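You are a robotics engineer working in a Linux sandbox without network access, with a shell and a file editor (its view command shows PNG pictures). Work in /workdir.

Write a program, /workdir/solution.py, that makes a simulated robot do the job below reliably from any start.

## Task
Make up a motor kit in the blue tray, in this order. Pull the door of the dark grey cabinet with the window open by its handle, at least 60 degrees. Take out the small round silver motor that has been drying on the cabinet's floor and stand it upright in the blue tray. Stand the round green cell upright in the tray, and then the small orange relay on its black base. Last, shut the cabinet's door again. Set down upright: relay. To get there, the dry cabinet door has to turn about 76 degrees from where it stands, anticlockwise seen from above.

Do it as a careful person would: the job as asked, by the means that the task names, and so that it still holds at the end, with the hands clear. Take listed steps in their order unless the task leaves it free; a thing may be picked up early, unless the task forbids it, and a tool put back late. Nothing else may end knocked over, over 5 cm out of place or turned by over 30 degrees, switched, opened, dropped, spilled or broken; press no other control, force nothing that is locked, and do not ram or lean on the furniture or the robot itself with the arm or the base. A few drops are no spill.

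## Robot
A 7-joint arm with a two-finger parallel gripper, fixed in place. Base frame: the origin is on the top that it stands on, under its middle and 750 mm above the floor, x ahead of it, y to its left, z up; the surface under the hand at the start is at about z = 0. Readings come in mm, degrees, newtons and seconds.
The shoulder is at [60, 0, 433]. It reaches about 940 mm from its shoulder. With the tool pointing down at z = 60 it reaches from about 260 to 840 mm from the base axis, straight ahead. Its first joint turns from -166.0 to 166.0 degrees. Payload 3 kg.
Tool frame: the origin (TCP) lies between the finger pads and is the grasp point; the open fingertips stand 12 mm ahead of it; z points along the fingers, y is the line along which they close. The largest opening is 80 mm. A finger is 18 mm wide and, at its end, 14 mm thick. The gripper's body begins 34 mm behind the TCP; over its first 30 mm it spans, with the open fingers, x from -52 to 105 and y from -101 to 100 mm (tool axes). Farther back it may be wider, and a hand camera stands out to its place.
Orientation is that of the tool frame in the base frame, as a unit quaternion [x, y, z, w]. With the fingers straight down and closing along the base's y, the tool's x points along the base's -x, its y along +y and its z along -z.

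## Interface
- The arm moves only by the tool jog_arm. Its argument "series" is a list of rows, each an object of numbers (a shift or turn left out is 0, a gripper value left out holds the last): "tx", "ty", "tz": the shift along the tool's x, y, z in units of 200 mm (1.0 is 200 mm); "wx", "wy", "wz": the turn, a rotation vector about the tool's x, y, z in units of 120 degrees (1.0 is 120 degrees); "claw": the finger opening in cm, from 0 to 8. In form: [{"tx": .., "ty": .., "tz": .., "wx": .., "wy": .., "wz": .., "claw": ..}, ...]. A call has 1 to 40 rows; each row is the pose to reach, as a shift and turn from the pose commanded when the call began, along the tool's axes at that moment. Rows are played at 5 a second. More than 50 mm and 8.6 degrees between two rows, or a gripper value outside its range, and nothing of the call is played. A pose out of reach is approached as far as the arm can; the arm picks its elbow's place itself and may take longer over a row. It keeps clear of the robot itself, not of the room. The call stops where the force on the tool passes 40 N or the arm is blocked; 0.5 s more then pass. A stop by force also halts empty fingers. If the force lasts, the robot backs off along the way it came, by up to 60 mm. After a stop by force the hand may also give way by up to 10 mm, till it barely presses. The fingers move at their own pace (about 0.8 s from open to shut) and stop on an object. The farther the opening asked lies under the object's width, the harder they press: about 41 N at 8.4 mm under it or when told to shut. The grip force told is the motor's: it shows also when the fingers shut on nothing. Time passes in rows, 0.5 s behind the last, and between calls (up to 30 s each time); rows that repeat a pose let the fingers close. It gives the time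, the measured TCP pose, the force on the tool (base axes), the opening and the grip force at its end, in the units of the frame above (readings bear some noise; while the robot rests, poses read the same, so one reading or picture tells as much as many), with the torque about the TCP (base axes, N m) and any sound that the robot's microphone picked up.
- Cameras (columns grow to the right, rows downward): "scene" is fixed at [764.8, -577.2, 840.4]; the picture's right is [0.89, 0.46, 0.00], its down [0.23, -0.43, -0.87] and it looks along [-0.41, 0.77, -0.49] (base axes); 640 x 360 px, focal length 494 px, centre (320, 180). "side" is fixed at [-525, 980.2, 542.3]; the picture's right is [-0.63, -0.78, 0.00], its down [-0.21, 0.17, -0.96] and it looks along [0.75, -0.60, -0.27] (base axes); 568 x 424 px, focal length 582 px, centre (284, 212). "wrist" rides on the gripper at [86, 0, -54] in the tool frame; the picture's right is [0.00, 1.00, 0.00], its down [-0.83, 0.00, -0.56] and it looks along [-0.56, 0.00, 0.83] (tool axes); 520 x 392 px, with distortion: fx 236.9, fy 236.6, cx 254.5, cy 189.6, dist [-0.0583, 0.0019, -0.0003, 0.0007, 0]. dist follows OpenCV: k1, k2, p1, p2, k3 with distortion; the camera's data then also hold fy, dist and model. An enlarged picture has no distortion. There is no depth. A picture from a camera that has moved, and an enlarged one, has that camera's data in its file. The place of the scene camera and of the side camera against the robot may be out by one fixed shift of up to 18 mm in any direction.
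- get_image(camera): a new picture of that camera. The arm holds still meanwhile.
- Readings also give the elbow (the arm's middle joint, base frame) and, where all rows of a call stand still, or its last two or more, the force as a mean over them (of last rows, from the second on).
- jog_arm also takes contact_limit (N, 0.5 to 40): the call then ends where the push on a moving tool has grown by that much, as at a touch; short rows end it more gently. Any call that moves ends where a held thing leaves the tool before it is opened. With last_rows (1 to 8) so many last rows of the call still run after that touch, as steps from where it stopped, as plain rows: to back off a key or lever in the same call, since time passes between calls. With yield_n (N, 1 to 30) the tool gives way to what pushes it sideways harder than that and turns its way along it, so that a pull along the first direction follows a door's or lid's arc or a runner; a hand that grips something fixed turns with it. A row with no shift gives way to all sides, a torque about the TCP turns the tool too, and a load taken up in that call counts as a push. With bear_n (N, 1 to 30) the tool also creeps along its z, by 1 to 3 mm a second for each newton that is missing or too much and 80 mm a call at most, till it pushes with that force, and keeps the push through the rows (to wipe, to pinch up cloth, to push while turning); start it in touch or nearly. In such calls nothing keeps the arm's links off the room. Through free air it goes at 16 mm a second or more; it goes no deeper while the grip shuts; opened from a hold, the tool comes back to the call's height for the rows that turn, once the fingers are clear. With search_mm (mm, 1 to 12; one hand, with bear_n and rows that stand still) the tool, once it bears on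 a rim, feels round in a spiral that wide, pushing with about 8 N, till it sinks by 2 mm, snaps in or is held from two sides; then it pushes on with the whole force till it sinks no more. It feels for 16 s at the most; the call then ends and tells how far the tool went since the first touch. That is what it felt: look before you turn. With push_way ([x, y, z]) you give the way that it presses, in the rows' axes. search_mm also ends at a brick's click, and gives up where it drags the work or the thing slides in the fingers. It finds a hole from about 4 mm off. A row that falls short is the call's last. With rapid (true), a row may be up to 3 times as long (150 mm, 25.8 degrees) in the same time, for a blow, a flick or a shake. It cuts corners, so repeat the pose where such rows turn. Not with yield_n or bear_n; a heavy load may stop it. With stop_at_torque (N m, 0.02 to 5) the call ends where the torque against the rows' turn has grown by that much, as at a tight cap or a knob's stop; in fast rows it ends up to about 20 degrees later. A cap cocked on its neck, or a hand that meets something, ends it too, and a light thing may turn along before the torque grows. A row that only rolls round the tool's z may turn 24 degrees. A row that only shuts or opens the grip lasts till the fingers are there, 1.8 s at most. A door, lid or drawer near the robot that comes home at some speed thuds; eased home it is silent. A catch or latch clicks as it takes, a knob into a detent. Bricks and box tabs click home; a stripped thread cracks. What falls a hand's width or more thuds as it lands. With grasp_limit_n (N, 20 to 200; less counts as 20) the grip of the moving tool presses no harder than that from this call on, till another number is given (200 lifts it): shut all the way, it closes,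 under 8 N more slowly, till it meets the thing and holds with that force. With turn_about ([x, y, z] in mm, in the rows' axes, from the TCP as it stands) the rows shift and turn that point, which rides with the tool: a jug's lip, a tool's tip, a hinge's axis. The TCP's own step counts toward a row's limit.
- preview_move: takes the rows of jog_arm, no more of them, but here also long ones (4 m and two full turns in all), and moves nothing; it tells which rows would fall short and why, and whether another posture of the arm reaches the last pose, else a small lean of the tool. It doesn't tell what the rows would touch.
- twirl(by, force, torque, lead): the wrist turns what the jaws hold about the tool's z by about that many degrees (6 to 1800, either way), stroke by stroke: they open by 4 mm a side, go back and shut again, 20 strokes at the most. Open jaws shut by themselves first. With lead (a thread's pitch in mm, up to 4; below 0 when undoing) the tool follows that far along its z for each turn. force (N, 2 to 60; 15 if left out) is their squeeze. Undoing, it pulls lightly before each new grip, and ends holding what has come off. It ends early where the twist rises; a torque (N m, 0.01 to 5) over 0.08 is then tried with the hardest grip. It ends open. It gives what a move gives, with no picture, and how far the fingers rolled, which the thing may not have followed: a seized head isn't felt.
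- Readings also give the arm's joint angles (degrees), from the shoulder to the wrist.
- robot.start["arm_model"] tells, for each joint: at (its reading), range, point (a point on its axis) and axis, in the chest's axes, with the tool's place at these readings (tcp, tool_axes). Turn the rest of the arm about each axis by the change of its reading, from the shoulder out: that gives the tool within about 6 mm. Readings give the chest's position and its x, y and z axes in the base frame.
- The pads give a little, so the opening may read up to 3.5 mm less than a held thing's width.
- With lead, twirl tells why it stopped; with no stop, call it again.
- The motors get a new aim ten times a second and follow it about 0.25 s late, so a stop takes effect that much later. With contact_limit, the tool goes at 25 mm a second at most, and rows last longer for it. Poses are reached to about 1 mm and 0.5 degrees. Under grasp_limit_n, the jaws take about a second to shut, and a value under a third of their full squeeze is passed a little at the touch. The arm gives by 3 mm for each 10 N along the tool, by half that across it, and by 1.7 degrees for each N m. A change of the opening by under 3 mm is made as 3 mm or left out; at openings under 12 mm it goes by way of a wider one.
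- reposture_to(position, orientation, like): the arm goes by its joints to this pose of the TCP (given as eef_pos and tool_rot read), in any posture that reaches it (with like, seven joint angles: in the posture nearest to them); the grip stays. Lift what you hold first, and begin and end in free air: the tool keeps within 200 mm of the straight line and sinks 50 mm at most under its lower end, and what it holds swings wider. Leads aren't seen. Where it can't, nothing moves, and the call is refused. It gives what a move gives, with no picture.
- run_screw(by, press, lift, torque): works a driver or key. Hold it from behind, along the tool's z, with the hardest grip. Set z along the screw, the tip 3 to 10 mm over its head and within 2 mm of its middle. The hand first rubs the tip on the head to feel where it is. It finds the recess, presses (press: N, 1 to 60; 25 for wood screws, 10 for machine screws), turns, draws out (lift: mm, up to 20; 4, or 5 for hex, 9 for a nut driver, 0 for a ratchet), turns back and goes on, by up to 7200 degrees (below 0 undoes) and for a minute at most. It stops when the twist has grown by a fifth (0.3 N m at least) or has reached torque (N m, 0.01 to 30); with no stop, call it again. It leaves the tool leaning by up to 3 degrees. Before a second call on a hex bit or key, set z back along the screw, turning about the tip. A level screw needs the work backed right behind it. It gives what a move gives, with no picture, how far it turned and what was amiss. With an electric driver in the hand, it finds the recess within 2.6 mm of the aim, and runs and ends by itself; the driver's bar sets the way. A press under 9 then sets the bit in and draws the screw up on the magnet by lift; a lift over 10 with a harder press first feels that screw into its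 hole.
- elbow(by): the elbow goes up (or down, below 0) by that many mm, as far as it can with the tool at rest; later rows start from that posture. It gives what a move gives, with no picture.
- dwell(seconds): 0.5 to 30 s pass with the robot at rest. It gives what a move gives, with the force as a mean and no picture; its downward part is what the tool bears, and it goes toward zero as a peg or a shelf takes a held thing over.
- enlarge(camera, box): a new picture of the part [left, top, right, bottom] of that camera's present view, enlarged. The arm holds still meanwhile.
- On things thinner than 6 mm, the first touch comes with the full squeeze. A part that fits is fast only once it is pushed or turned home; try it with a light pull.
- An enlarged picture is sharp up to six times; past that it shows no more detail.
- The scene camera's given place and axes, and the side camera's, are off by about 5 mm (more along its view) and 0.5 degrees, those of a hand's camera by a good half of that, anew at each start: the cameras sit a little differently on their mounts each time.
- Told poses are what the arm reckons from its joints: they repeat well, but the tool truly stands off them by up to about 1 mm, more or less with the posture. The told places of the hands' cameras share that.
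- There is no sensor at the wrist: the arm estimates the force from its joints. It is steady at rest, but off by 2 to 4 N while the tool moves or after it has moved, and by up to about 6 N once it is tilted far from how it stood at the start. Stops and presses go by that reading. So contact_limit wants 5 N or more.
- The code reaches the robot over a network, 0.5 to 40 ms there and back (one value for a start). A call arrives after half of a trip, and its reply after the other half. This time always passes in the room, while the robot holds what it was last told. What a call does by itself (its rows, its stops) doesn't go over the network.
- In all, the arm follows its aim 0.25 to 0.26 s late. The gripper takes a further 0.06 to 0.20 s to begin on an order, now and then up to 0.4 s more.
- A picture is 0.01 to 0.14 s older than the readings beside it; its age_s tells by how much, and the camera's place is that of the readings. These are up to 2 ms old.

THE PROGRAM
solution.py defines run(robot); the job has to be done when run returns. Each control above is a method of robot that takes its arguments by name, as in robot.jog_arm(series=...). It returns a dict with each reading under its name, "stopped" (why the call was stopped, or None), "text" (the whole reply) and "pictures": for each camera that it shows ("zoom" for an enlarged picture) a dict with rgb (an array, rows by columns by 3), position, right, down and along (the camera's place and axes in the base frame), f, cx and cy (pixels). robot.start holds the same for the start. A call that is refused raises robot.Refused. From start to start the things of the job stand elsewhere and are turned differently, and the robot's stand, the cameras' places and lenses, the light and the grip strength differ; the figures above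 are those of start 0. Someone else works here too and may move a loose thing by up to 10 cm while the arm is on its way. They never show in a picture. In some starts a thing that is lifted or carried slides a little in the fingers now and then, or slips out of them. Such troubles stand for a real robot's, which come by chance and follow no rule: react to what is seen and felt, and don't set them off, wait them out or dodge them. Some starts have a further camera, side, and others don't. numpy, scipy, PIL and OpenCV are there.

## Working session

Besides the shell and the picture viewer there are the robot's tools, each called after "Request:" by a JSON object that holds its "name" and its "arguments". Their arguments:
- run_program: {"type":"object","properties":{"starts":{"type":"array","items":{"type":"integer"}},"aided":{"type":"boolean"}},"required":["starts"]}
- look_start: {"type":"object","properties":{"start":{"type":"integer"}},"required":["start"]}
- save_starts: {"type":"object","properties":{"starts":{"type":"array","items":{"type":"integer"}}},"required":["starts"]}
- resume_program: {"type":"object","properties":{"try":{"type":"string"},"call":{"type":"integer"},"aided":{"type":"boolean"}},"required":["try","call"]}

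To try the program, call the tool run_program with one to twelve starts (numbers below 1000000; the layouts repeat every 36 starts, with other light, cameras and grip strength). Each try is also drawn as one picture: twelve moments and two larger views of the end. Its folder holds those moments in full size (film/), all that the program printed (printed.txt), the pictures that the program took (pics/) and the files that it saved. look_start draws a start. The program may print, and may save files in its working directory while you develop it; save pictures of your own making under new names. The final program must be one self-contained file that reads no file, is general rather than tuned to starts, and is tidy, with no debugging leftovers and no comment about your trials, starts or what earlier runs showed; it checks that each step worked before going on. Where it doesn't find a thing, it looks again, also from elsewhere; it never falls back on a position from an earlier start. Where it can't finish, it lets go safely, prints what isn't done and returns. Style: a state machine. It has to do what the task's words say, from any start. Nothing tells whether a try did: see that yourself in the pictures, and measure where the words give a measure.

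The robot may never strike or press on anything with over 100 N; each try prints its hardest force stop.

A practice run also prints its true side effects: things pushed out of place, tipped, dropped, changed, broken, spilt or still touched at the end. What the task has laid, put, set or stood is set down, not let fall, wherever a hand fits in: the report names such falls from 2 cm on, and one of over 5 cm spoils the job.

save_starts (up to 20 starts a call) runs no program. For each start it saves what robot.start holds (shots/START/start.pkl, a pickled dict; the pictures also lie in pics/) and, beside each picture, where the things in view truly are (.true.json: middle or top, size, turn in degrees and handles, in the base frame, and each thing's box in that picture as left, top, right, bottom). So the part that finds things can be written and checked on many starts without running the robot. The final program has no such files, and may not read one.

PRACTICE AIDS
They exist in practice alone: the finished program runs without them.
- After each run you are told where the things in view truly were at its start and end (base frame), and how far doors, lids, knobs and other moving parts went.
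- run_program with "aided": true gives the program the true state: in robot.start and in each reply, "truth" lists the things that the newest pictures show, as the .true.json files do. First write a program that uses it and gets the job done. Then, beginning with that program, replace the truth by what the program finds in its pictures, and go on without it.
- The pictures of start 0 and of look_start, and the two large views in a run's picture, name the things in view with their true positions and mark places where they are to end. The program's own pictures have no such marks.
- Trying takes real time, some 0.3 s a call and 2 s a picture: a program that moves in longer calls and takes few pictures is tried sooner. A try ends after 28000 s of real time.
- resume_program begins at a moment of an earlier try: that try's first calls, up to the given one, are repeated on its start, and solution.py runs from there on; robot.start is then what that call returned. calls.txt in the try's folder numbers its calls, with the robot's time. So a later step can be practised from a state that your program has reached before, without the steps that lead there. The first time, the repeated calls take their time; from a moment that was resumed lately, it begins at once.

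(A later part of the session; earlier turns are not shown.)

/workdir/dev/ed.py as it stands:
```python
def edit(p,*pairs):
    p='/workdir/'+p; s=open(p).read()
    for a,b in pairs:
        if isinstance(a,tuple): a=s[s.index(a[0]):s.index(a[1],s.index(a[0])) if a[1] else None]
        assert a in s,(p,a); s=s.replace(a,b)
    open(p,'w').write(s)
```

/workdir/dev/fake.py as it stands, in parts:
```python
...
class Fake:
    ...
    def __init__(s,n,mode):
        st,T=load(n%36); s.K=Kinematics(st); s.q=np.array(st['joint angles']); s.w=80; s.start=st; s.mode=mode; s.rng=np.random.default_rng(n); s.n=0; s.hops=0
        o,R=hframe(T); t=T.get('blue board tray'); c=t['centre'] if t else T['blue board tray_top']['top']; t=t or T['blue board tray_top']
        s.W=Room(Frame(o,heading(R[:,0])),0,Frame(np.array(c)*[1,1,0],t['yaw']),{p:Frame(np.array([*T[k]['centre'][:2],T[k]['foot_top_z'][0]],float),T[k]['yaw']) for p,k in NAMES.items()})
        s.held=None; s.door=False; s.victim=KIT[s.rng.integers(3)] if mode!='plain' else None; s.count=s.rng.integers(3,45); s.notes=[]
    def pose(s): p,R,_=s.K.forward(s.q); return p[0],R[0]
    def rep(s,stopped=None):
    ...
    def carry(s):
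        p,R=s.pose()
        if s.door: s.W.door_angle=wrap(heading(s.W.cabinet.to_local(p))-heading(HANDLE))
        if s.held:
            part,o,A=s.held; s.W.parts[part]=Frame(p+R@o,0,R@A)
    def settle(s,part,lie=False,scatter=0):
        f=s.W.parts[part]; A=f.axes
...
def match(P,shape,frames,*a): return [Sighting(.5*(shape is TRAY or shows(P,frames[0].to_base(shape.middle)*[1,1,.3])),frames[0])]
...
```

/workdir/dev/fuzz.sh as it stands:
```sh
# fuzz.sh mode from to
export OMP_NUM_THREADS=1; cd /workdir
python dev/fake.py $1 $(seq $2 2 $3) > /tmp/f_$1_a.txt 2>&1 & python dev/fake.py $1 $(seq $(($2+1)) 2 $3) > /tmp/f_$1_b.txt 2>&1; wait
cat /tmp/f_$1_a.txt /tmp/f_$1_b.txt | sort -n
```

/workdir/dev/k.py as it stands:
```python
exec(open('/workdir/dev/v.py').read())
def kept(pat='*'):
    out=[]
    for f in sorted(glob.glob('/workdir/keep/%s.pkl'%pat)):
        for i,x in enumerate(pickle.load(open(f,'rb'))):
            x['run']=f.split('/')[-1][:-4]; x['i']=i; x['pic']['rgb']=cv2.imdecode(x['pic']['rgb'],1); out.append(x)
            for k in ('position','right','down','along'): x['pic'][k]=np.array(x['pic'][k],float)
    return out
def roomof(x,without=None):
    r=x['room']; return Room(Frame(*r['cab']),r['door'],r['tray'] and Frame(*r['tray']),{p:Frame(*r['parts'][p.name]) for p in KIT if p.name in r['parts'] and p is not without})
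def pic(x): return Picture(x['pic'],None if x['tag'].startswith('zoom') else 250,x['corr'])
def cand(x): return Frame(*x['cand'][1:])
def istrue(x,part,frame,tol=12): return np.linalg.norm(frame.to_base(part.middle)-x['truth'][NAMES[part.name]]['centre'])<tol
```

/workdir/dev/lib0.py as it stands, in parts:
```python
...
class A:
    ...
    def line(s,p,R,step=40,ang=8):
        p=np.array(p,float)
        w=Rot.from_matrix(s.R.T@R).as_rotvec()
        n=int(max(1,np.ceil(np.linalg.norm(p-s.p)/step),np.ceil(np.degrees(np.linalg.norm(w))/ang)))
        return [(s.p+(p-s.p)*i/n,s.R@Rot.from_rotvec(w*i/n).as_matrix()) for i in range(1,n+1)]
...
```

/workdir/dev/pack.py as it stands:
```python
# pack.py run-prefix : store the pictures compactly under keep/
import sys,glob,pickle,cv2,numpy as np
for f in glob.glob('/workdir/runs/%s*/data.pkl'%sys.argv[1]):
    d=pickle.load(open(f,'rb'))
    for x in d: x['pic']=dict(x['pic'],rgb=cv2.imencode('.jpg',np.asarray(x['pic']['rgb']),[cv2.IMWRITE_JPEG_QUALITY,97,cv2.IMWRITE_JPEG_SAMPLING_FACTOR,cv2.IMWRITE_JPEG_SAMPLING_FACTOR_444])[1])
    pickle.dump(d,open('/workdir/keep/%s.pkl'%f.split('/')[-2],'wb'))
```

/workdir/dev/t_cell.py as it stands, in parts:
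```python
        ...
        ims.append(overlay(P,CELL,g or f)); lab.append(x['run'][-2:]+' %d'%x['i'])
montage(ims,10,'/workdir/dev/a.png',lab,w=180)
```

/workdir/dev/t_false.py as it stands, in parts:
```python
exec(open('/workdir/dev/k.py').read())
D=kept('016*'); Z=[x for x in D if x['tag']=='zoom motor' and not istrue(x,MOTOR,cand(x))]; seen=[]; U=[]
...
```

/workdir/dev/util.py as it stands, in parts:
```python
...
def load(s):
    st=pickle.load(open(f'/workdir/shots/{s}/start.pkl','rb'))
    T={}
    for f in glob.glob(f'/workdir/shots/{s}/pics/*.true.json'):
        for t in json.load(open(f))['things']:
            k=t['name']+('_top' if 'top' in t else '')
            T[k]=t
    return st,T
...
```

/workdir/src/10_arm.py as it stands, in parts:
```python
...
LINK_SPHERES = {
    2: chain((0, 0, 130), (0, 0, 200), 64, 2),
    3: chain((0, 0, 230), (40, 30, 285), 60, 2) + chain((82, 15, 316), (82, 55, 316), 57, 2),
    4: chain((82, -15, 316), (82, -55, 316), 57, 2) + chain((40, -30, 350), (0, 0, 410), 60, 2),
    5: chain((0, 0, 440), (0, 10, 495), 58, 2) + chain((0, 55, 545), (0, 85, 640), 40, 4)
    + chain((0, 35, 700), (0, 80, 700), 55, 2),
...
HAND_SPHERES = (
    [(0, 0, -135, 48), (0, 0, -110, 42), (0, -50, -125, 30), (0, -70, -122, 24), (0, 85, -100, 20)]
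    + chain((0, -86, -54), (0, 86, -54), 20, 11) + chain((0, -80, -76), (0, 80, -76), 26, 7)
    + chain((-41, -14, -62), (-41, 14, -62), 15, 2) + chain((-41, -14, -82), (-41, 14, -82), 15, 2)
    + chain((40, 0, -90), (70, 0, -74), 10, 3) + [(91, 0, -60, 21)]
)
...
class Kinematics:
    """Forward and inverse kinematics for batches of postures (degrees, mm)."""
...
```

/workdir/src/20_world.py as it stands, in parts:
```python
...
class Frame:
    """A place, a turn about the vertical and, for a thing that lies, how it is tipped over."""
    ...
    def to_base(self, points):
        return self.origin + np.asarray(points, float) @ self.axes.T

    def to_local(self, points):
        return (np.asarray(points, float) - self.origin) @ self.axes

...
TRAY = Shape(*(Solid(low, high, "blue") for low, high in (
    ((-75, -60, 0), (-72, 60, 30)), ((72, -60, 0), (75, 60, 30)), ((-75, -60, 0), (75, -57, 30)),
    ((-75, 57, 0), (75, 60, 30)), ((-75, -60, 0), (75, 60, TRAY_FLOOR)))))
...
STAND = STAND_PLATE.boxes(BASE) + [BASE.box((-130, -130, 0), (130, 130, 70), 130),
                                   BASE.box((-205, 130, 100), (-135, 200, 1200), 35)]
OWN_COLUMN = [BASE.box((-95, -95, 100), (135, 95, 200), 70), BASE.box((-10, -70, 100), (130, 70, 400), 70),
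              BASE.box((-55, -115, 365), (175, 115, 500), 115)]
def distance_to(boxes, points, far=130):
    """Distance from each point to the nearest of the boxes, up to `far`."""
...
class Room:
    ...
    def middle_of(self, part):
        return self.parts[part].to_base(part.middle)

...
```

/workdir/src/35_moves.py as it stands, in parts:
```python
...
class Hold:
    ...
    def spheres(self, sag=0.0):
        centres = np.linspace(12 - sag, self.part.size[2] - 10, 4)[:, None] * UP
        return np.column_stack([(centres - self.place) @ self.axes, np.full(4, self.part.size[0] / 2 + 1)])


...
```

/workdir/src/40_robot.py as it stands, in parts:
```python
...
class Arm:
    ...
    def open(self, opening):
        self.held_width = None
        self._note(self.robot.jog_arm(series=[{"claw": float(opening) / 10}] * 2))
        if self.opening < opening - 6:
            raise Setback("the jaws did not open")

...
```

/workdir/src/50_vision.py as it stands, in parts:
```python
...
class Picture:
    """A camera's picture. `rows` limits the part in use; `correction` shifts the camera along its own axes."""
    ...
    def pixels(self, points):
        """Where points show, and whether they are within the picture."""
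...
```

```bash
cd /workdir; grep -B12 -A14 "SETBACK" runs/017_start64/log.txt | cut -c1-200; echo ------; grep -B8 -A22 "SETBACK" runs/017_start13/log.txt | cut -c1-200; echo; cat /tmp/fz_move.txt /tmp/fz_slip.txt /tmp/fz_plain.txt | cut -c1-150 | grep -v " ok " | head -30
```

```text
47 repo 136.3 [363.5 329.9 179. ] [ 96.  20. -48. 148. -59.   7.  23.] F [-1.4, 0.3, -1.3] w 40.8 0.1   dq 1.1
48 repo 137.9 [266.1 235.9 162.9] [105.  12. -61. 162. -97.   3.  38.] F [-0.5, 1.1, -1.1] w 40.8 0.1   dq 5.1
49 repo 139.6 [178.3 174.6 189.9] [ 116.   12.  -76.  163. -138.  -20.   22.] F [-0.7, 1.2, -0.2] w 40.8 0.0   dq 0.4
50 reposture_to REFUSED it found no way there; nothing moved
51 jog_ 142.3 [217.6 130.2 191.9] [  87.    4.  -71.  166. -136.  -17.    3.] F [-1.7, 2.1, -0.9] w 40.8 0.1   
52 repo 143.3 [245.1 125.3 174.7] [  81.   16.  -64.  162. -127.  -22.   -1.] F [-1.7, 0.8, -0.6] w 40.8 0.0   dq 0.4
53 PIC 8
   find_part cell 0.65 [241.6 125.7   0. ] 0.0; 0.18 [207.2 -13.6   0. ] 0.0; 0.14 [151.5 -69.5   0. ] 0.0
STATE pick cell 
54 jog_ 147.8 [244.9 125.3 174.7] [  81.   16.  -64.  162. -127.  -21.   -2.] F [-1.8, 0.7, -0.3] w 49.9 0.0   
55 repo 154.0 [236.  110.7 157.7] [  88.   16.  -66.  165. -127.  -12.    3.] F [0.2, 1.5, 0.1] w 49.9 0.0   dq 5.6
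56 repo 154.8 [235.7 110.8 157.7] [  88.   16.  -66.  165. -127.  -12.    3.] F [-0.2, 1.9, 0.1] w 49.9 0.1 the arm was blocked (arm near the robot's body); the commanded pose is  dq 30.2
SETBACK the arm did not get along its way (the arm was blocked (arm near the robot's body); the commanded pose is now the measured one)
STATE recover cell 
57 jog_ 156.7 [234.5 112.7 187.5] [ 111.   19.  -86.  164. -137.  -20.   16.] F [-0.4, 1.1, 0.7] w 49.9 0.0   
STATE locate cell 
58 repo 158.5 [243.8 122.  174.9] [  75.   12.  -60.  163. -130.  -18.   30.] F [-1.0, 1.7, -0.4] w 49.9 0.1   dq 1.3
59 PIC 9
   find_part cell 0.65 [241.6 126.4   0. ] 0.0; 0.14 [363.8 136.1   0. ] 0.0; 0.12 [332.8 136.1   0. ] 0.0
STATE pick cell 
60 jog_ 163.4 [243.6 122.  174.9] [  75.   12.  -60.  163. -130.  -18.   30.] F [-1.1, 1.5, -0.6] w 49.9 0.0   
61 repo 171.0 [221.2 138.3 107.5] [  85.   21.  -39.  164. -127.    8.   26.] F [-1.0, -0.5, 1.2] w 49.9 0.1   dq 2.6
62 PIC 10
   fit_part cell 0.65 [241.4 125.6   0. ] 0.0
63 jog_ 174.6 [241.2 125.5  42. ] [  64.   36.  -18.  154. -142.   15.   42.] F [-0.5, 0.0, -1.1] w 49.9 0.1   
64 jog_ 175.9 [241.2 125.5  42. ] [  64.   36.  -18.  154. -142.   15.   42.] F [-0.6, 0.1, -1.0] w 26.0 41.4   
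   truth cell with a tab [241.0, 125.0, 25.0] yaw 130.0 tilt 0 [0.0, 50.0]
------
75 jog_ 200.1 [ 426.6 -248.4  162.9] [-30.  16.  -3. 149.   4.  12.  -7.] F [0.6, 0.1, 0.9] w 40.0 0.0   
76 repo 203.8 [ 430.4 -251.6   88.9] [-33.  30.  -1. 143.   3.   7. -41.] F [0.1, 0.4, 0.9] w 40.0 0.2   dq 0.4
77 PIC 14
   fit_part relay 0.65 [ 430.5 -251.4    0. ] 184.0
78 jog_ 207.3 [ 430.3 -250.6   20.1] [-34.  42.   0. 137.   3.   0. -40.] F [1.1, 2.2, -0.3] w 40.0 0.0   
79 jog_ 208.6 [ 430.4 -250.6   20.2] [-34.  42.   0. 137.   3.   0. -40.] F [-1.1, 1.7, 0.2] w 14.8 34.6   
80 jog_ 209.9 [ 430.3 -251.8   53.7] [-33.  36.  -0. 140.   3.   4. -40.] F [0.5, 1.9, -0.8] w 0.0 27.0 stopped in row 5: the held thing left the tool; the commanded pose is   
   truth open relay [426.0, -257.0, 13.0] yaw -174.0 tilt 0 [0.0, 26.0]
SETBACK what the jaws held has slipped
STATE recover relay w16 [ 0.   0.  19.5] lean 0
81 jog_ 213.0 [ 429.9 -251.8  113. ] [-33.  25.  -1. 144.   2.  10. -40.] F [-0.2, 0.4, -0.6] w 0.0 27.3   
STATE locate relay 
82 repo 214.7 [ 389.6 -228.   256. ] [-32.  -6.  -3. 158.  -1.  25.  -4.] F [-1.1, 1.2, -0.6] w 0.0 27.6   dq 1.8
83 PIC 15
   find_part relay 0.40 [ 427.9 -257.8    0. ] 184.0; 0.37 [ 427.6 -257.8    0. ] 5.0; 0.21 [ 388.9 -155.7    0. ] 45.0
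84 repo 225.2 [ 398.8 -264.   211.4] [-33.   7.  -6. 149.  19.  28. -70.] F [-0.2, 0.9, -0.3] w 0.0 27.2   dq 5.2
85 repo 227.4 [ 405.9 -294.5  156.3] [ -45.   20.    2.  140.   37.   29. -136.] F [0.6, 1.2, 0.3] w 0.0 27.1   dq 0.8
86 PIC 16
87 PICZ 17
   find_part relay 0.72 [ 428.6 -256.2    0. ] 186.5; 0.59 [ 427.9 -256.2    0. ] 5.5; 0.28 [ 414.7 -261.3   15.3] 13.5 LYING95
STATE pick relay 
88 jog_ 230.2 [ 405.9 -294.5  156.5] [ -45.   20.    2.  140.   37.   29. -136.] F [0.6, 1.2, 0.3] w 40.0 0.0   
89 repo 235.2 [ 428.5 -255.6   89.2] [-28.  30.  -4. 142.  15.   8. -52.] F [1.3, 1.7, -0.6] w 40.0 0.0   dq 0.9
90 PIC 18
   fit_part relay 0.65 [ 427.5 -256.9    0. ] 184.0
91 jog_ 238.8 [ 427.7 -256.8   19.2] [-32.  43.  -0. 136.  15.   1. -54.] F [-0.4, 2.5, -0.4] w 40.0 0.2   
92 jog_ 240.1 [ 427.7 -256.8   19.2] [-32.  43.  -0. 136.  15.   1. -54.] F [-0.4, 2.4, -0.3] w 14.8 34.5   
93 jog_ 242.2 [ 427.2 -257.3   67.5] [-29.  34.  -3. 141.  14.   6. -52.] F [-2.2, 1.4, -0.8] w 14.8 35.2   
   truth open relay [426.0, -257.0, 61.0] yaw -175.0 tilt 0 [48.0, 74.0]
STATE carry relay w16 [ 0.   0.  19.5] lean 0
94 jog_ 251.1 [ 580.7 -306.3   69.5] [-35.  46.   4. 110.  -7.  24. -96.] F [-0.1, 1.3, 0.0] w 14.8 34.5   
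```

```bash
cd /workdir; python dev/pack.py 017; rm runs/017*/data.pkl; cat > dev/t_edge.py <<'E'
exec(open('/workdir/dev/k.py').read())
D=kept('017_start8')+kept('017_start5')+kept('017_start12')
ims=[]
for x in [y for y in D if y['tag'].startswith('survey') and y['i']<=4][:1]+[y for y in D if y['run']=='017_start8' and y['i'] in (17,23)]+[y for y in D if y['run']=='017_start12' and y['tag'].startswith('survey')][:1]:
    p=Picture(x['pic'],None,x['corr']); cab=Frame(*x['room']['cab'])
    u,v=np.meshgrid(np.arange(-900,320,2.),np.arange(520,-300,-2.)); P=cab.to_base(np.dstack([u,v,0*u]))
    px,ins=p.pixels(P); im=cv2.remap(p.rgb,px,None,cv2.INTER_LINEAR)[:,:,::-1]*ins[...,None]; im=np.ascontiguousarray(im.astype(np.uint8))
    for vv in (0,100,200,300,400): cv2.line(im,(0,(520-vv)//2),(20,(520-vv)//2),(0,0,255),1); cv2.putText(im,str(vv),(22,(520-vv)//2+4),0,.4,(0,0,255))
    cv2.line(im,(60,60),(610,60),(255,0,255),1)
    for uu in (-800,-600,-400,-200,0): cv2.putText(im,str(uu),((uu+900)//2-12,12),0,.4,(0,0,255)); cv2.line(im,((uu+900)//2,14),((uu+900)//2,24),(0,0,255))
    ims.append(im)
cv2.imwrite('/workdir/dev/a.png',np.vstack([np.hstack(ims[:2]),np.hstack(ims[2:4])]))
E
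python dev/t_edge.py; cat /tmp/fz_move.txt | cut -c1-120 | head -5; grep -c . /tmp/fz_*.txt
```

```text
0 ok 34s 129 hops 0/0 | door76 | m(27,24,29) 25 z46 | c(26,31,19) 16 z46 | MOVED relay [-246.   78.    0.] | door84 | r(
1 ok 27s 110 hops 0/0 | door76 | m(27,24,29) 20 z46 | MOVED cell [-325.  333.    0.] | c(26,31,19) 14 z46 | r(16,20,0) 1
2 ok 27s 110 hops 0/0 | door76 | m(27,24,29) 24 z76 | c(26,31,19) 17 z46 | MOVED relay [-141.  170.    0.] | r(16,20,0) 
3 ok 27s 107 hops 0/0 | door76 | m(27,24,29) 30 z46 | c(26,31,19) 32 z46 | MOVED relay [-197.  336.    0.] | r(16,20,10)
4 ok 58s 112 hops 0/0 | door76 | m(27,24,29) 23 z46 | c(26,31,19) 15 z46 | MOVED relay [-373.  292.    0.] | r(16,20,0) 
/tmp/fz_move.txt:36
/tmp/fz_plain.txt:36
/tmp/fz_slip.txt:36
```

View /workdir/dev/a.png

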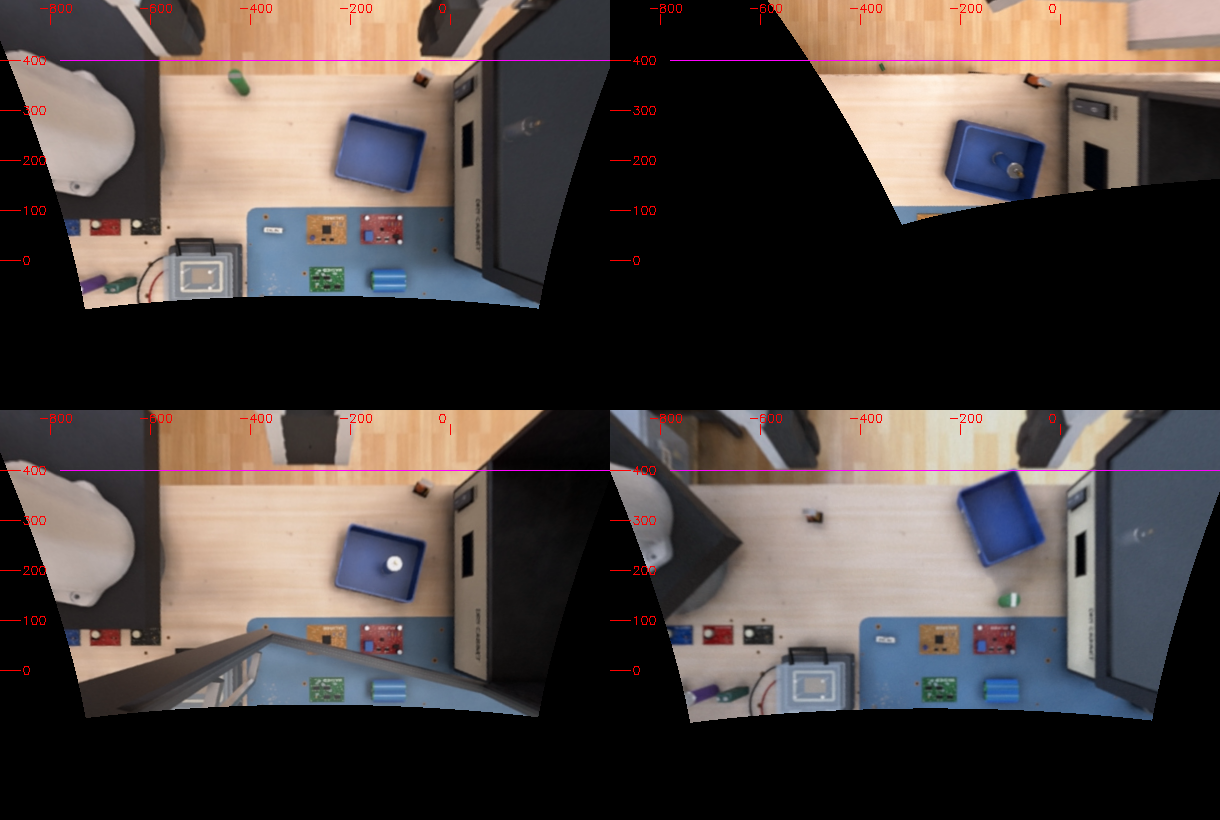

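```bash
cd /workdir; tail -n +31 dev/fake.py; grep -l "REFUSED\|near the robot" runs/01*/log.txt; grep -h "REFUSED\|near the robot" runs/01*/log.txt | cut -c1-160; cat /tmp/fz_move.txt /tmp/fz_slip.txt /tmp/fz_plain.txt | grep -v "^[0-9]* ok" | cut -c1-300
```

```text
        if lie and part.is_round and s.rng.random()<0.6:
            way=spin(g.yaw+90)[:,0]
            for _ in range(s.rng.integers(20,80)):
                h=g.shifted(way)
                if distance_to(s.W.boxes(without=part),h.to_base(part.corners)+[0,0,1]).min()<0.3:
                    for h in (g.turned(a,part.middle).shifted(way*.5) for a in (2,-2)):
                        if distance_to(s.W.boxes(without=part),h.to_base(part.corners)+[0,0,1]).min()>=0.3: break
                    else: break
                if s.W.cabinet.to_local(h.to_base(part.middle))[1]>350 or s.W.floor_under(h.to_base(part.middle))[2]!=spot[2]: break
                g=h; way=spin(g.yaw+90)[:,0]
        s.W.parts[part]=g
    def reposture_to(s,position,orientation,like): s.q=np.array(like); s.hops+=bool(s.held); s.top=max(getattr(s,'top',0),position[2]*bool(s.held)); s.carry(); return s.rep()
    def jog_arm(s,series,**k):
        assert 1<=len(series)<=40; p,R=s.pose(); last=np.zeros(6)
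        for i,r in enumerate(series):
            v=np.array([r.get(n,0) for n in 'tx ty tz wx wy wz'.split()])*([200]*3+[120]*3)
            assert np.linalg.norm((v-last)[:3])<=50 and (Rotation.from_rotvec(v[3:],degrees=True)*Rotation.from_rotvec(last[3:],degrees=True).inv()).magnitude()<np.radians(8.6); last=v
            s.q=s.K.track(s.q,p+R@v[:3],R@Rotation.from_rotvec(v[3:],degrees=True).as_matrix())[0][0]; s.carry()
            if s.held:
                part=s.held[0]; f=s.W.parts[part]
                if 'contact_limit' in k and v[:3]@R[2]<0 and f.to_base(part.corners)[:,2].min()<s.W.floor_under(f.origin)[2]-0.5: return s.rep('touch')
                if part is s.victim and s.mode in('slip','lie') and 'contact_limit' not in k:
                    s.count-=1
                    if s.count<0:
                        s.held=s.victim=None; s.w=0; s.settle(part,s.mode=='lie',25); g=s.W.parts[part]
                        s.notes.append('SLIP %s %s %.0f%s'%(part.name,s.W.cabinet.to_local(g.to_base(part.middle)).round(),wrap(g.yaw-s.W.cabinet.yaw),' tray' if s.W.in_tray(g.origin) else '')); return s.rep('left the tool')
            if s.w==0 and not s.held:
                P_=s.pose()[0]
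                for part,f in s.W.parts.items():
                    m=f.to_base(part.middle); top=f.to_base(part.corners)[:,2].max()
                    if not f.upright and np.linalg.norm((P_-m)[:2])<10 and P_[2]-12<top:
                        if 'contact_limit' in k: return s.rep('touch')
                        d=(R@(np.array([series[-1].get(n,0) for n in ('tx','ty','tz')])))*[1,1,0]
                        if np.linalg.norm(d)>0.05 and not getattr(s,'rolled',0)==s.n: s.rolled=s.n; s.W.parts[part]=f.shifted(unit(d)*s.rng.uniform(7,16)); s.notes.append('ROLL')
            if 'claw' in r and i==0:
                assert 0<=r['claw']<=8
                if r['claw']>0:
                    s.w=r['claw']*10; s.door=False; s.W.door_angle=max(0,s.W.door_angle)
                    if s.held: s.settle(s.held[0]); s.held=None
                else:
                    s.w=0
                    if np.linalg.norm((s.W.door.to_base(HANDLE)-p)[:2])<8 and p[2]>190: s.door=True; s.w=10
                    for part,f in s.W.parts.items():
                        l=f.to_local(p+6*R[:,2]*(not f.upright))
                        if np.hypot(*l[:2])<12.5 and 3<l[2]<part.size[2]+2: s.held=(part,(f.origin-p)@R,R.T@f.axes); s.w=part.size[2] if abs(f.axes[:,2]@R[:,1])>0.7 else 26 if part.is_round or abs(f.axes[:,0]@R[:,1])>0.7 else 15
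        return s.rep()
    def get_image(s,camera):
        p,R=s.pose()
        if s.mode=='move' and s.victim and np.linalg.norm(s.W.middle_of(s.victim)-p)<85:
            part,f=s.victim,s.W.parts[s.victim]; s.victim=None
            for _ in range(300):
                g=f.shifted(spin(s.rng.uniform(0,360))[:,0]*s.rng.uniform(60,100)).turned(s.rng.normal(0,20)); l=s.W.cabinet.to_local(g.origin)
                if s.W.floor_under(g.origin)[2]==f.origin[2] and distance_to(s.W.boxes(without=part),g.origin[None]+[0,0,35])[0]>28 and l[1]<345 and (part is not MOTOR or l[0]>25): break
            s.W.parts[part]=g; s.notes.append('MOVED %s %s'%(part.name,l.round()))
        c,n=np.cos(np.radians(34)),np.sin(np.radians(34))
        return dict(pictures={'wrist':dict(s.start['pictures']['wrist'],position=p+R@CAMERA_PLACE,right=R[:,1],down=R@[-c,0,-n],along=R@[-n,0,c])})
    def enlarge(s,camera,box):
        assert 0<=box[0]<box[2]<=520 and 0<=box[1]<box[3]<=392,box
        return dict(pictures={'zoom':s.get_image(camera)['pictures']['wrist']})
def cell_by_its_tab(p,room,f): return f
def shows(P,pt): return all(p.pixels(pt)[1] for p in P)
def camera_correction(*a): return np.zeros(3)
def locate_cabinet(P): return Sighting(.5,F.W.cabinet)
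def match(P,shape,frames,*a): return [Sighting(.5*(shape is TRAY or shows(P,frames[0].to_base(shape.middle)*[1,1,.3])),frames[0])]
def measure_cabinet(p,g): return Sighting(.5,g)
def measure_door(p,room,angles): return F.W.door_angle,.5
def find_tray(P,room,a,r): return Sighting(.5*shows(P,F.W.tray.origin),F.W.tray)
def fit_part(P,room,part,f): g=F.W.parts[part]; return Sighting(.5*shows(P,F.W.middle_of(part)),g)
def find_part(P,room,part,a,r,lie):
    g=F.W.parts[part]; return [Sighting(.6,g)] if shows(P,F.W.middle_of(part)) and np.linalg.norm((F.W.middle_of(part)-a)[:2])<r+40 and (lie or g.upright) else []
_pick,_carry,_swing=Job.pick,Job.carry,Job.swing_door
def carry(j):
    r=_carry(j); b=j.placing.choice; F.notes.append('%s(%.0f,%.0f,%d)%s %.0f z%.0f'%(j.part.name[0],j.hold.width,j.hold.place[2],j.hold.lean,'' if j.room.in_tray(b.origin) else 'STOOD' if b.upright else 'LAID',j.placing.cost,j.placing.poses[0][0][2]-j.placing.poses[-4][0][2] if len(j.placing.poses)>8 else -1)); return r
def swing(j,g): F.notes.append('door%d'%g); _swing(j,g)
Job.carry,Job.swing_door=carry,swing
if __name__=='__main__':
    for n in map(int,sys.argv[2:]):
        f=io.StringIO(); t=time.time(); F=Fake(n,sys.argv[1])
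        with contextlib.redirect_stdout(f):
            try: run(F)
            except Exception: print(' '.join(traceback.format_exc().split('\n')[-4:]))
        ok=all(F.W.stands_in_tray(p) for p in KIT) and F.W.door_angle<1
        L=[l for l in f.getvalue().split('\n') if l and 'The kit stands' not in l and 'slipped' not in l]
        print(n,'ok' if ok else 'FAIL','%.0fs'%(time.time()-t),F.n,'hops %d/%.0f'%(F.hops,F.top),'|',' | '.join(F.notes),dict(Counter(L)) or '',flush=True)
runs/011_start21/log.txt
runs/016_start38/log.txt
runs/017_start64/log.txt
359 reposture_to REFUSED it found no way there; nothing moved
116 reposture_to REFUSED it found no way there; nothing moved
117 jog_ 301.8 [272.3 -45.9 172.4] [-142.   -7.  114.  166. -135.   -9.  -52.] F [1.4, 0.6, 0.8] w 0.0 28.8 stopped in row 12: the arm was blocked (arm near the
SETBACK the hand was stopped (stopped in row 12: the arm was blocked (arm near the robot's body); the commanded pose is now the measured one)
260 reposture_to REFUSED it found no way there; nothing moved
50 reposture_to REFUSED it found no way there; nothing moved
56 repo 154.8 [235.7 110.8 157.7] [  88.   16.  -66.  165. -127.  -12.    3.] F [-0.2, 1.9, 0.1] w 49.9 0.1 the arm was blocked (arm near the robot's body); the
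SETBACK the arm did not get along its way (the arm was blocked (arm near the robot's body); the commanded pose is now the measured one)
```

```bash
cd /workdir; cat > dev/t_self.py <<'E'
exec(open('/workdir/dev/v.py').read())
import re
from util import load
st,T=load(0); K=Kinematics(st); print(K.low,K.high)
rows=[]
for f in sorted(glob.glob('/workdir/runs/01[1-9]*/log.txt')):
    prev=None
    for l in open(f):
        m=re.match(r'(\d+) (repo|jog_) \S+ \[(.*?)\] \[(.*?)\].* w (\S+)',l)
        if m: rows.append([f.split('/')[-2],m[1],np.array(m[4].split(),float),float(m[5]),'BLOCK' if 'near the robot' in l else ''])
        elif 'REFUSED' in l: rows[-1][4]+=' thenREF'
q=np.array([r[2] for r in rows]); c,rad,p,A=K.spheres(q)
w=slice(-len(LINK_SPHERES[6])-2,None)
gw=(distance_to(OWN_COLUMN,c[:,w])-rad[w]).min(axis=1); gs=(distance_to(STAND,c)-rad).min(axis=1)
H=np.array(HAND_SPHERES,float); hc=p[:,None]+H[:,:3]@A.swapaxes(-1,-2); gh=(distance_to(OWN_COLUMN,hc)-H[:,3]).min(axis=1); ghs=(distance_to(STAND,hc)-H[:,3]).min(axis=1)
n5=sum(len(LINK_SPHERES[k]) for k in (2,3,4)); 
up=slice(0,4); ghu=(np.linalg.norm(hc[:,:,None]-c[:,None,up],axis=-1)-H[:,3][:,None]-rad[up]).min(axis=(1,2))
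f5=slice(n5,n5+6); gf=(distance_to(OWN_COLUMN,c[:,f5])-rad[f5]).min(axis=1)
g=np.minimum(gw,gh)
for i in list(np.argsort(g)[:22])+[i for i,r in enumerate(rows) if r[4]]:
    print(rows[i][0],rows[i][1],q[i],'wrist %.0f hand %.0f fore %.0f stand %.0f %.0f upper %.0f'%(gw[i],gh[i],gf[i],gs[i],ghs[i],ghu[i]),rows[i][4])
print(len(rows),[(t,(g<t).sum()) for t in (10,20,30,40,50)],[(t,(q[:,3]>t).sum()) for t in (155,160,162,164,165,166,168)])
E
python dev/t_self.py
```

```text
[-164.  -99. -164.    6. -164.  -33. -209.] [164.  99. 164. 174. 164. 179. 119.]
011_start21 317 [-59.  16.  -6. 159. 151. -21. -12.] wrist 48 hand 9 fore 72 stand 66 82 upper 198 
017_start64 61 [  85.   21.  -39.  164. -127.    8.   26.] wrist 30 hand 11 fore 35 stand 66 40 upper 247 
011_start60 55 [ -10.   10.    7.  165.  135.  -16. -195.] wrist 36 hand 14 fore 72 stand 66 82 upper 200 
011_start60 57 [ -10.   10.    7.  165.  135.  -16. -195.] wrist 36 hand 14 fore 72 stand 66 82 upper 200 
011_start64 54 [ 42.  16.  24. 165. 115. -12.  -5.] wrist 58 hand 16 fore 72 stand 66 67 upper 225 
016_start60 88 [ -61.    3.   -8.  159. -157.  -28. -147.] wrist 50 hand 17 fore 72 stand 66 82 upper 176 
011_start64 59 [ 25.  20.  37. 161. 127. -12. -39.] wrist 61 hand 19 fore 72 stand 66 72 upper 227 
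011_start21 265 [   2.   27.  -78.  160. -155.  -25.  -87.] wrist 41 hand 21 fore 72 stand 66 82 upper 179 
011_start21 114 [ -98.   24.  -32.  154. -152.  -27.  -27.] wrist 70 hand 22 fore 72 stand 66 82 upper 203 
016_start60 90 [ -61.    3.   -8.  158. -157.  -28. -147.] wrist 57 hand 22 fore 72 stand 66 82 upper 179 
017_start64 65 [  74.   26.  -30.  160. -136.   11.   34.] wrist 51 hand 22 fore 64 stand 66 32 upper 259 
011_start64 55 [ 20.  14.  41. 164. 124. -14. -26.] wrist 53 hand 22 fore 72 stand 66 82 upper 216 
011_start51 56 [-142.   29.   28.  159. -142.    4.    2.] wrist 48 hand 22 fore 67 stand 66 25 upper 248 
011_start64 51 [ 93.  26. -22. 162. 122.   1.   0.] wrist 59 hand 23 fore 72 stand 66 36 upper 247 
017_start64 64 [  64.   36.  -18.  154. -142.   15.   42.] wrist 63 hand 23 fore 72 stand 63 10 upper 282 
017_start64 63 [  64.   36.  -18.  154. -142.   15.   42.] wrist 63 hand 23 fore 72 stand 63 10 upper 282 
011_start64 50 [ 66.  20.   2. 159. 128. -11. -94.] wrist 70 hand 23 fore 72 stand 66 55 upper 234 
011_start64 60 [ 63.  28.   5. 156. 132.  -6. -43.] wrist 73 hand 23 fore 72 stand 66 25 upper 249 
011_start21 353 [ 142.  -30.  121.  157. -152.  -27.  -66.] wrist 54 hand 24 fore 72 stand 66 82 upper 193 
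016_start45 205 [  6.  18.  14. 160. 147. -22.   9.] wrist 44 hand 24 fore 72 stand 66 82 upper 196 
016_start64 84 [ -30.   -4.   44.  164. -146.  -17. -123.] wrist 33 hand 24 fore 49 stand 66 82 upper 191 
016_start38 261 [-154.   21.   91.  165.  146.  -26.   56.] wrist 24 hand 26 fore 72 stand 66 82 upper 173 
011_start21 358 [ 127.  -72.   48.  146. -148.  -19.  -23.] wrist 75 hand 82 fore 72 stand 66 82 upper 248  thenREF
016_start38 113 [-146.  -25.  125.  162. -148.  -21.  -64.] wrist 31 hand 28 fore 72 stand 66 82 upper 190  thenREF
016_start38 117 [-142.   -7.  114.  166. -135.   -9.  -52.] wrist 32 hand 58 fore 33 stand 66 82 upper 208 BLOCK
016_start38 259 [-153.   26.   68.  166.  111.   -6.   53.] wrist 56 hand 63 fore 72 stand 66 80 upper 234  thenREF
017_start64 49 [ 116.   12.  -76.  163. -138.  -20.   22.] wrist 47 hand 36 fore 48 stand 66 82 upper 197  thenREF
017_start64 56 [  88.   16.  -66.  165. -127.  -12.    3.] wrist 33 hand 36 fore 32 stand 66 82 upper 214 BLOCK
5537 [(10, np.int64(1)), (20, np.int64(7)), (30, np.int64(39)), (40, np.int64(93)), (50, np.int64(176))] [(155, np.int64(852)), (160, np.int64(378)), (162, np.int64(260)), (164, np.int64(142)), (165, np.int64(109)), (166, np.int64(75)), (168, np.int64(32))]
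```

```bash
cd /workdir; python - <<'E'
exec(open('dev/ed.py').read())
edit('dev/fake.py',
("""            part,o,A=s.held; s.W.parts[part]=Frame(p+R@o,0,R@A)
""","""            part,o,A=s.held; s.W.parts[part]=Frame(p+R@o,0,R@A); s.path.setdefault(part.name,[]).append(s.W.cabinet.to_local(s.W.middle_of(part)))
"""),
("s.notes=[]\n","s.notes=[]; s.path={}\n"),
("        print(n,'ok'","        import pickle; pickle.dump((F.path,F.W.cabinet.to_local(F.W.tray.to_base(TRAY.corners)),F.W.cabinet.to_local(np.zeros(3))),open('/tmp/path_%d.pkl'%n,'wb'))\n        print(n,'ok'"))
E
cat > dev/paths.py <<'E'
import pickle,cv2,numpy as np
ims=[]
for n in range(36):
    P,tray,base=pickle.load(open('/tmp/path_%d.pkl'%n,'rb')); im=np.full((170,250,3),255,np.uint8)
    f=lambda p:(int((p[0]+620)/2.8),int((460-p[1])/2.8))
    cv2.line(im,f((-620,372)),f((80,372)),(0,0,0)); cv2.line(im,f((-620,108)),f((80,108)),(255,200,150)); cv2.line(im,f((10,0)),f((10,357)),(0,0,0))
    cv2.polylines(im,[cv2.convexHull(np.array([f(p) for p in tray]))],True,(255,0,0)); t=''
    for k,c in (('motor',(120,120,120)),('cell',(0,160,0)),('relay',(0,120,255))):
        p=np.array(P[k]); cv2.polylines(im,[np.array([f(x) for x in p])],False,c,2); cv2.circle(im,f(p[0]),4,c); t+=' %.0f'%p[:,2].max()
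    cv2.putText(im,str(n)+t,(3,165),0,.45,(0,0,200)); cv2.rectangle(im,(0,0),(249,169),(200,200,200)); ims.append(im)
cv2.imwrite('/workdir/dev/a.png',np.vstack([np.hstack(ims[k:k+6]) for k in range(0,36,6)]))
E
timeout 575 sh dev/fuzz.sh plain 0 35 > /tmp/fz0.txt; grep -c " ok" /tmp/fz0.txt; python dev/paths.py
```

```text
36
```

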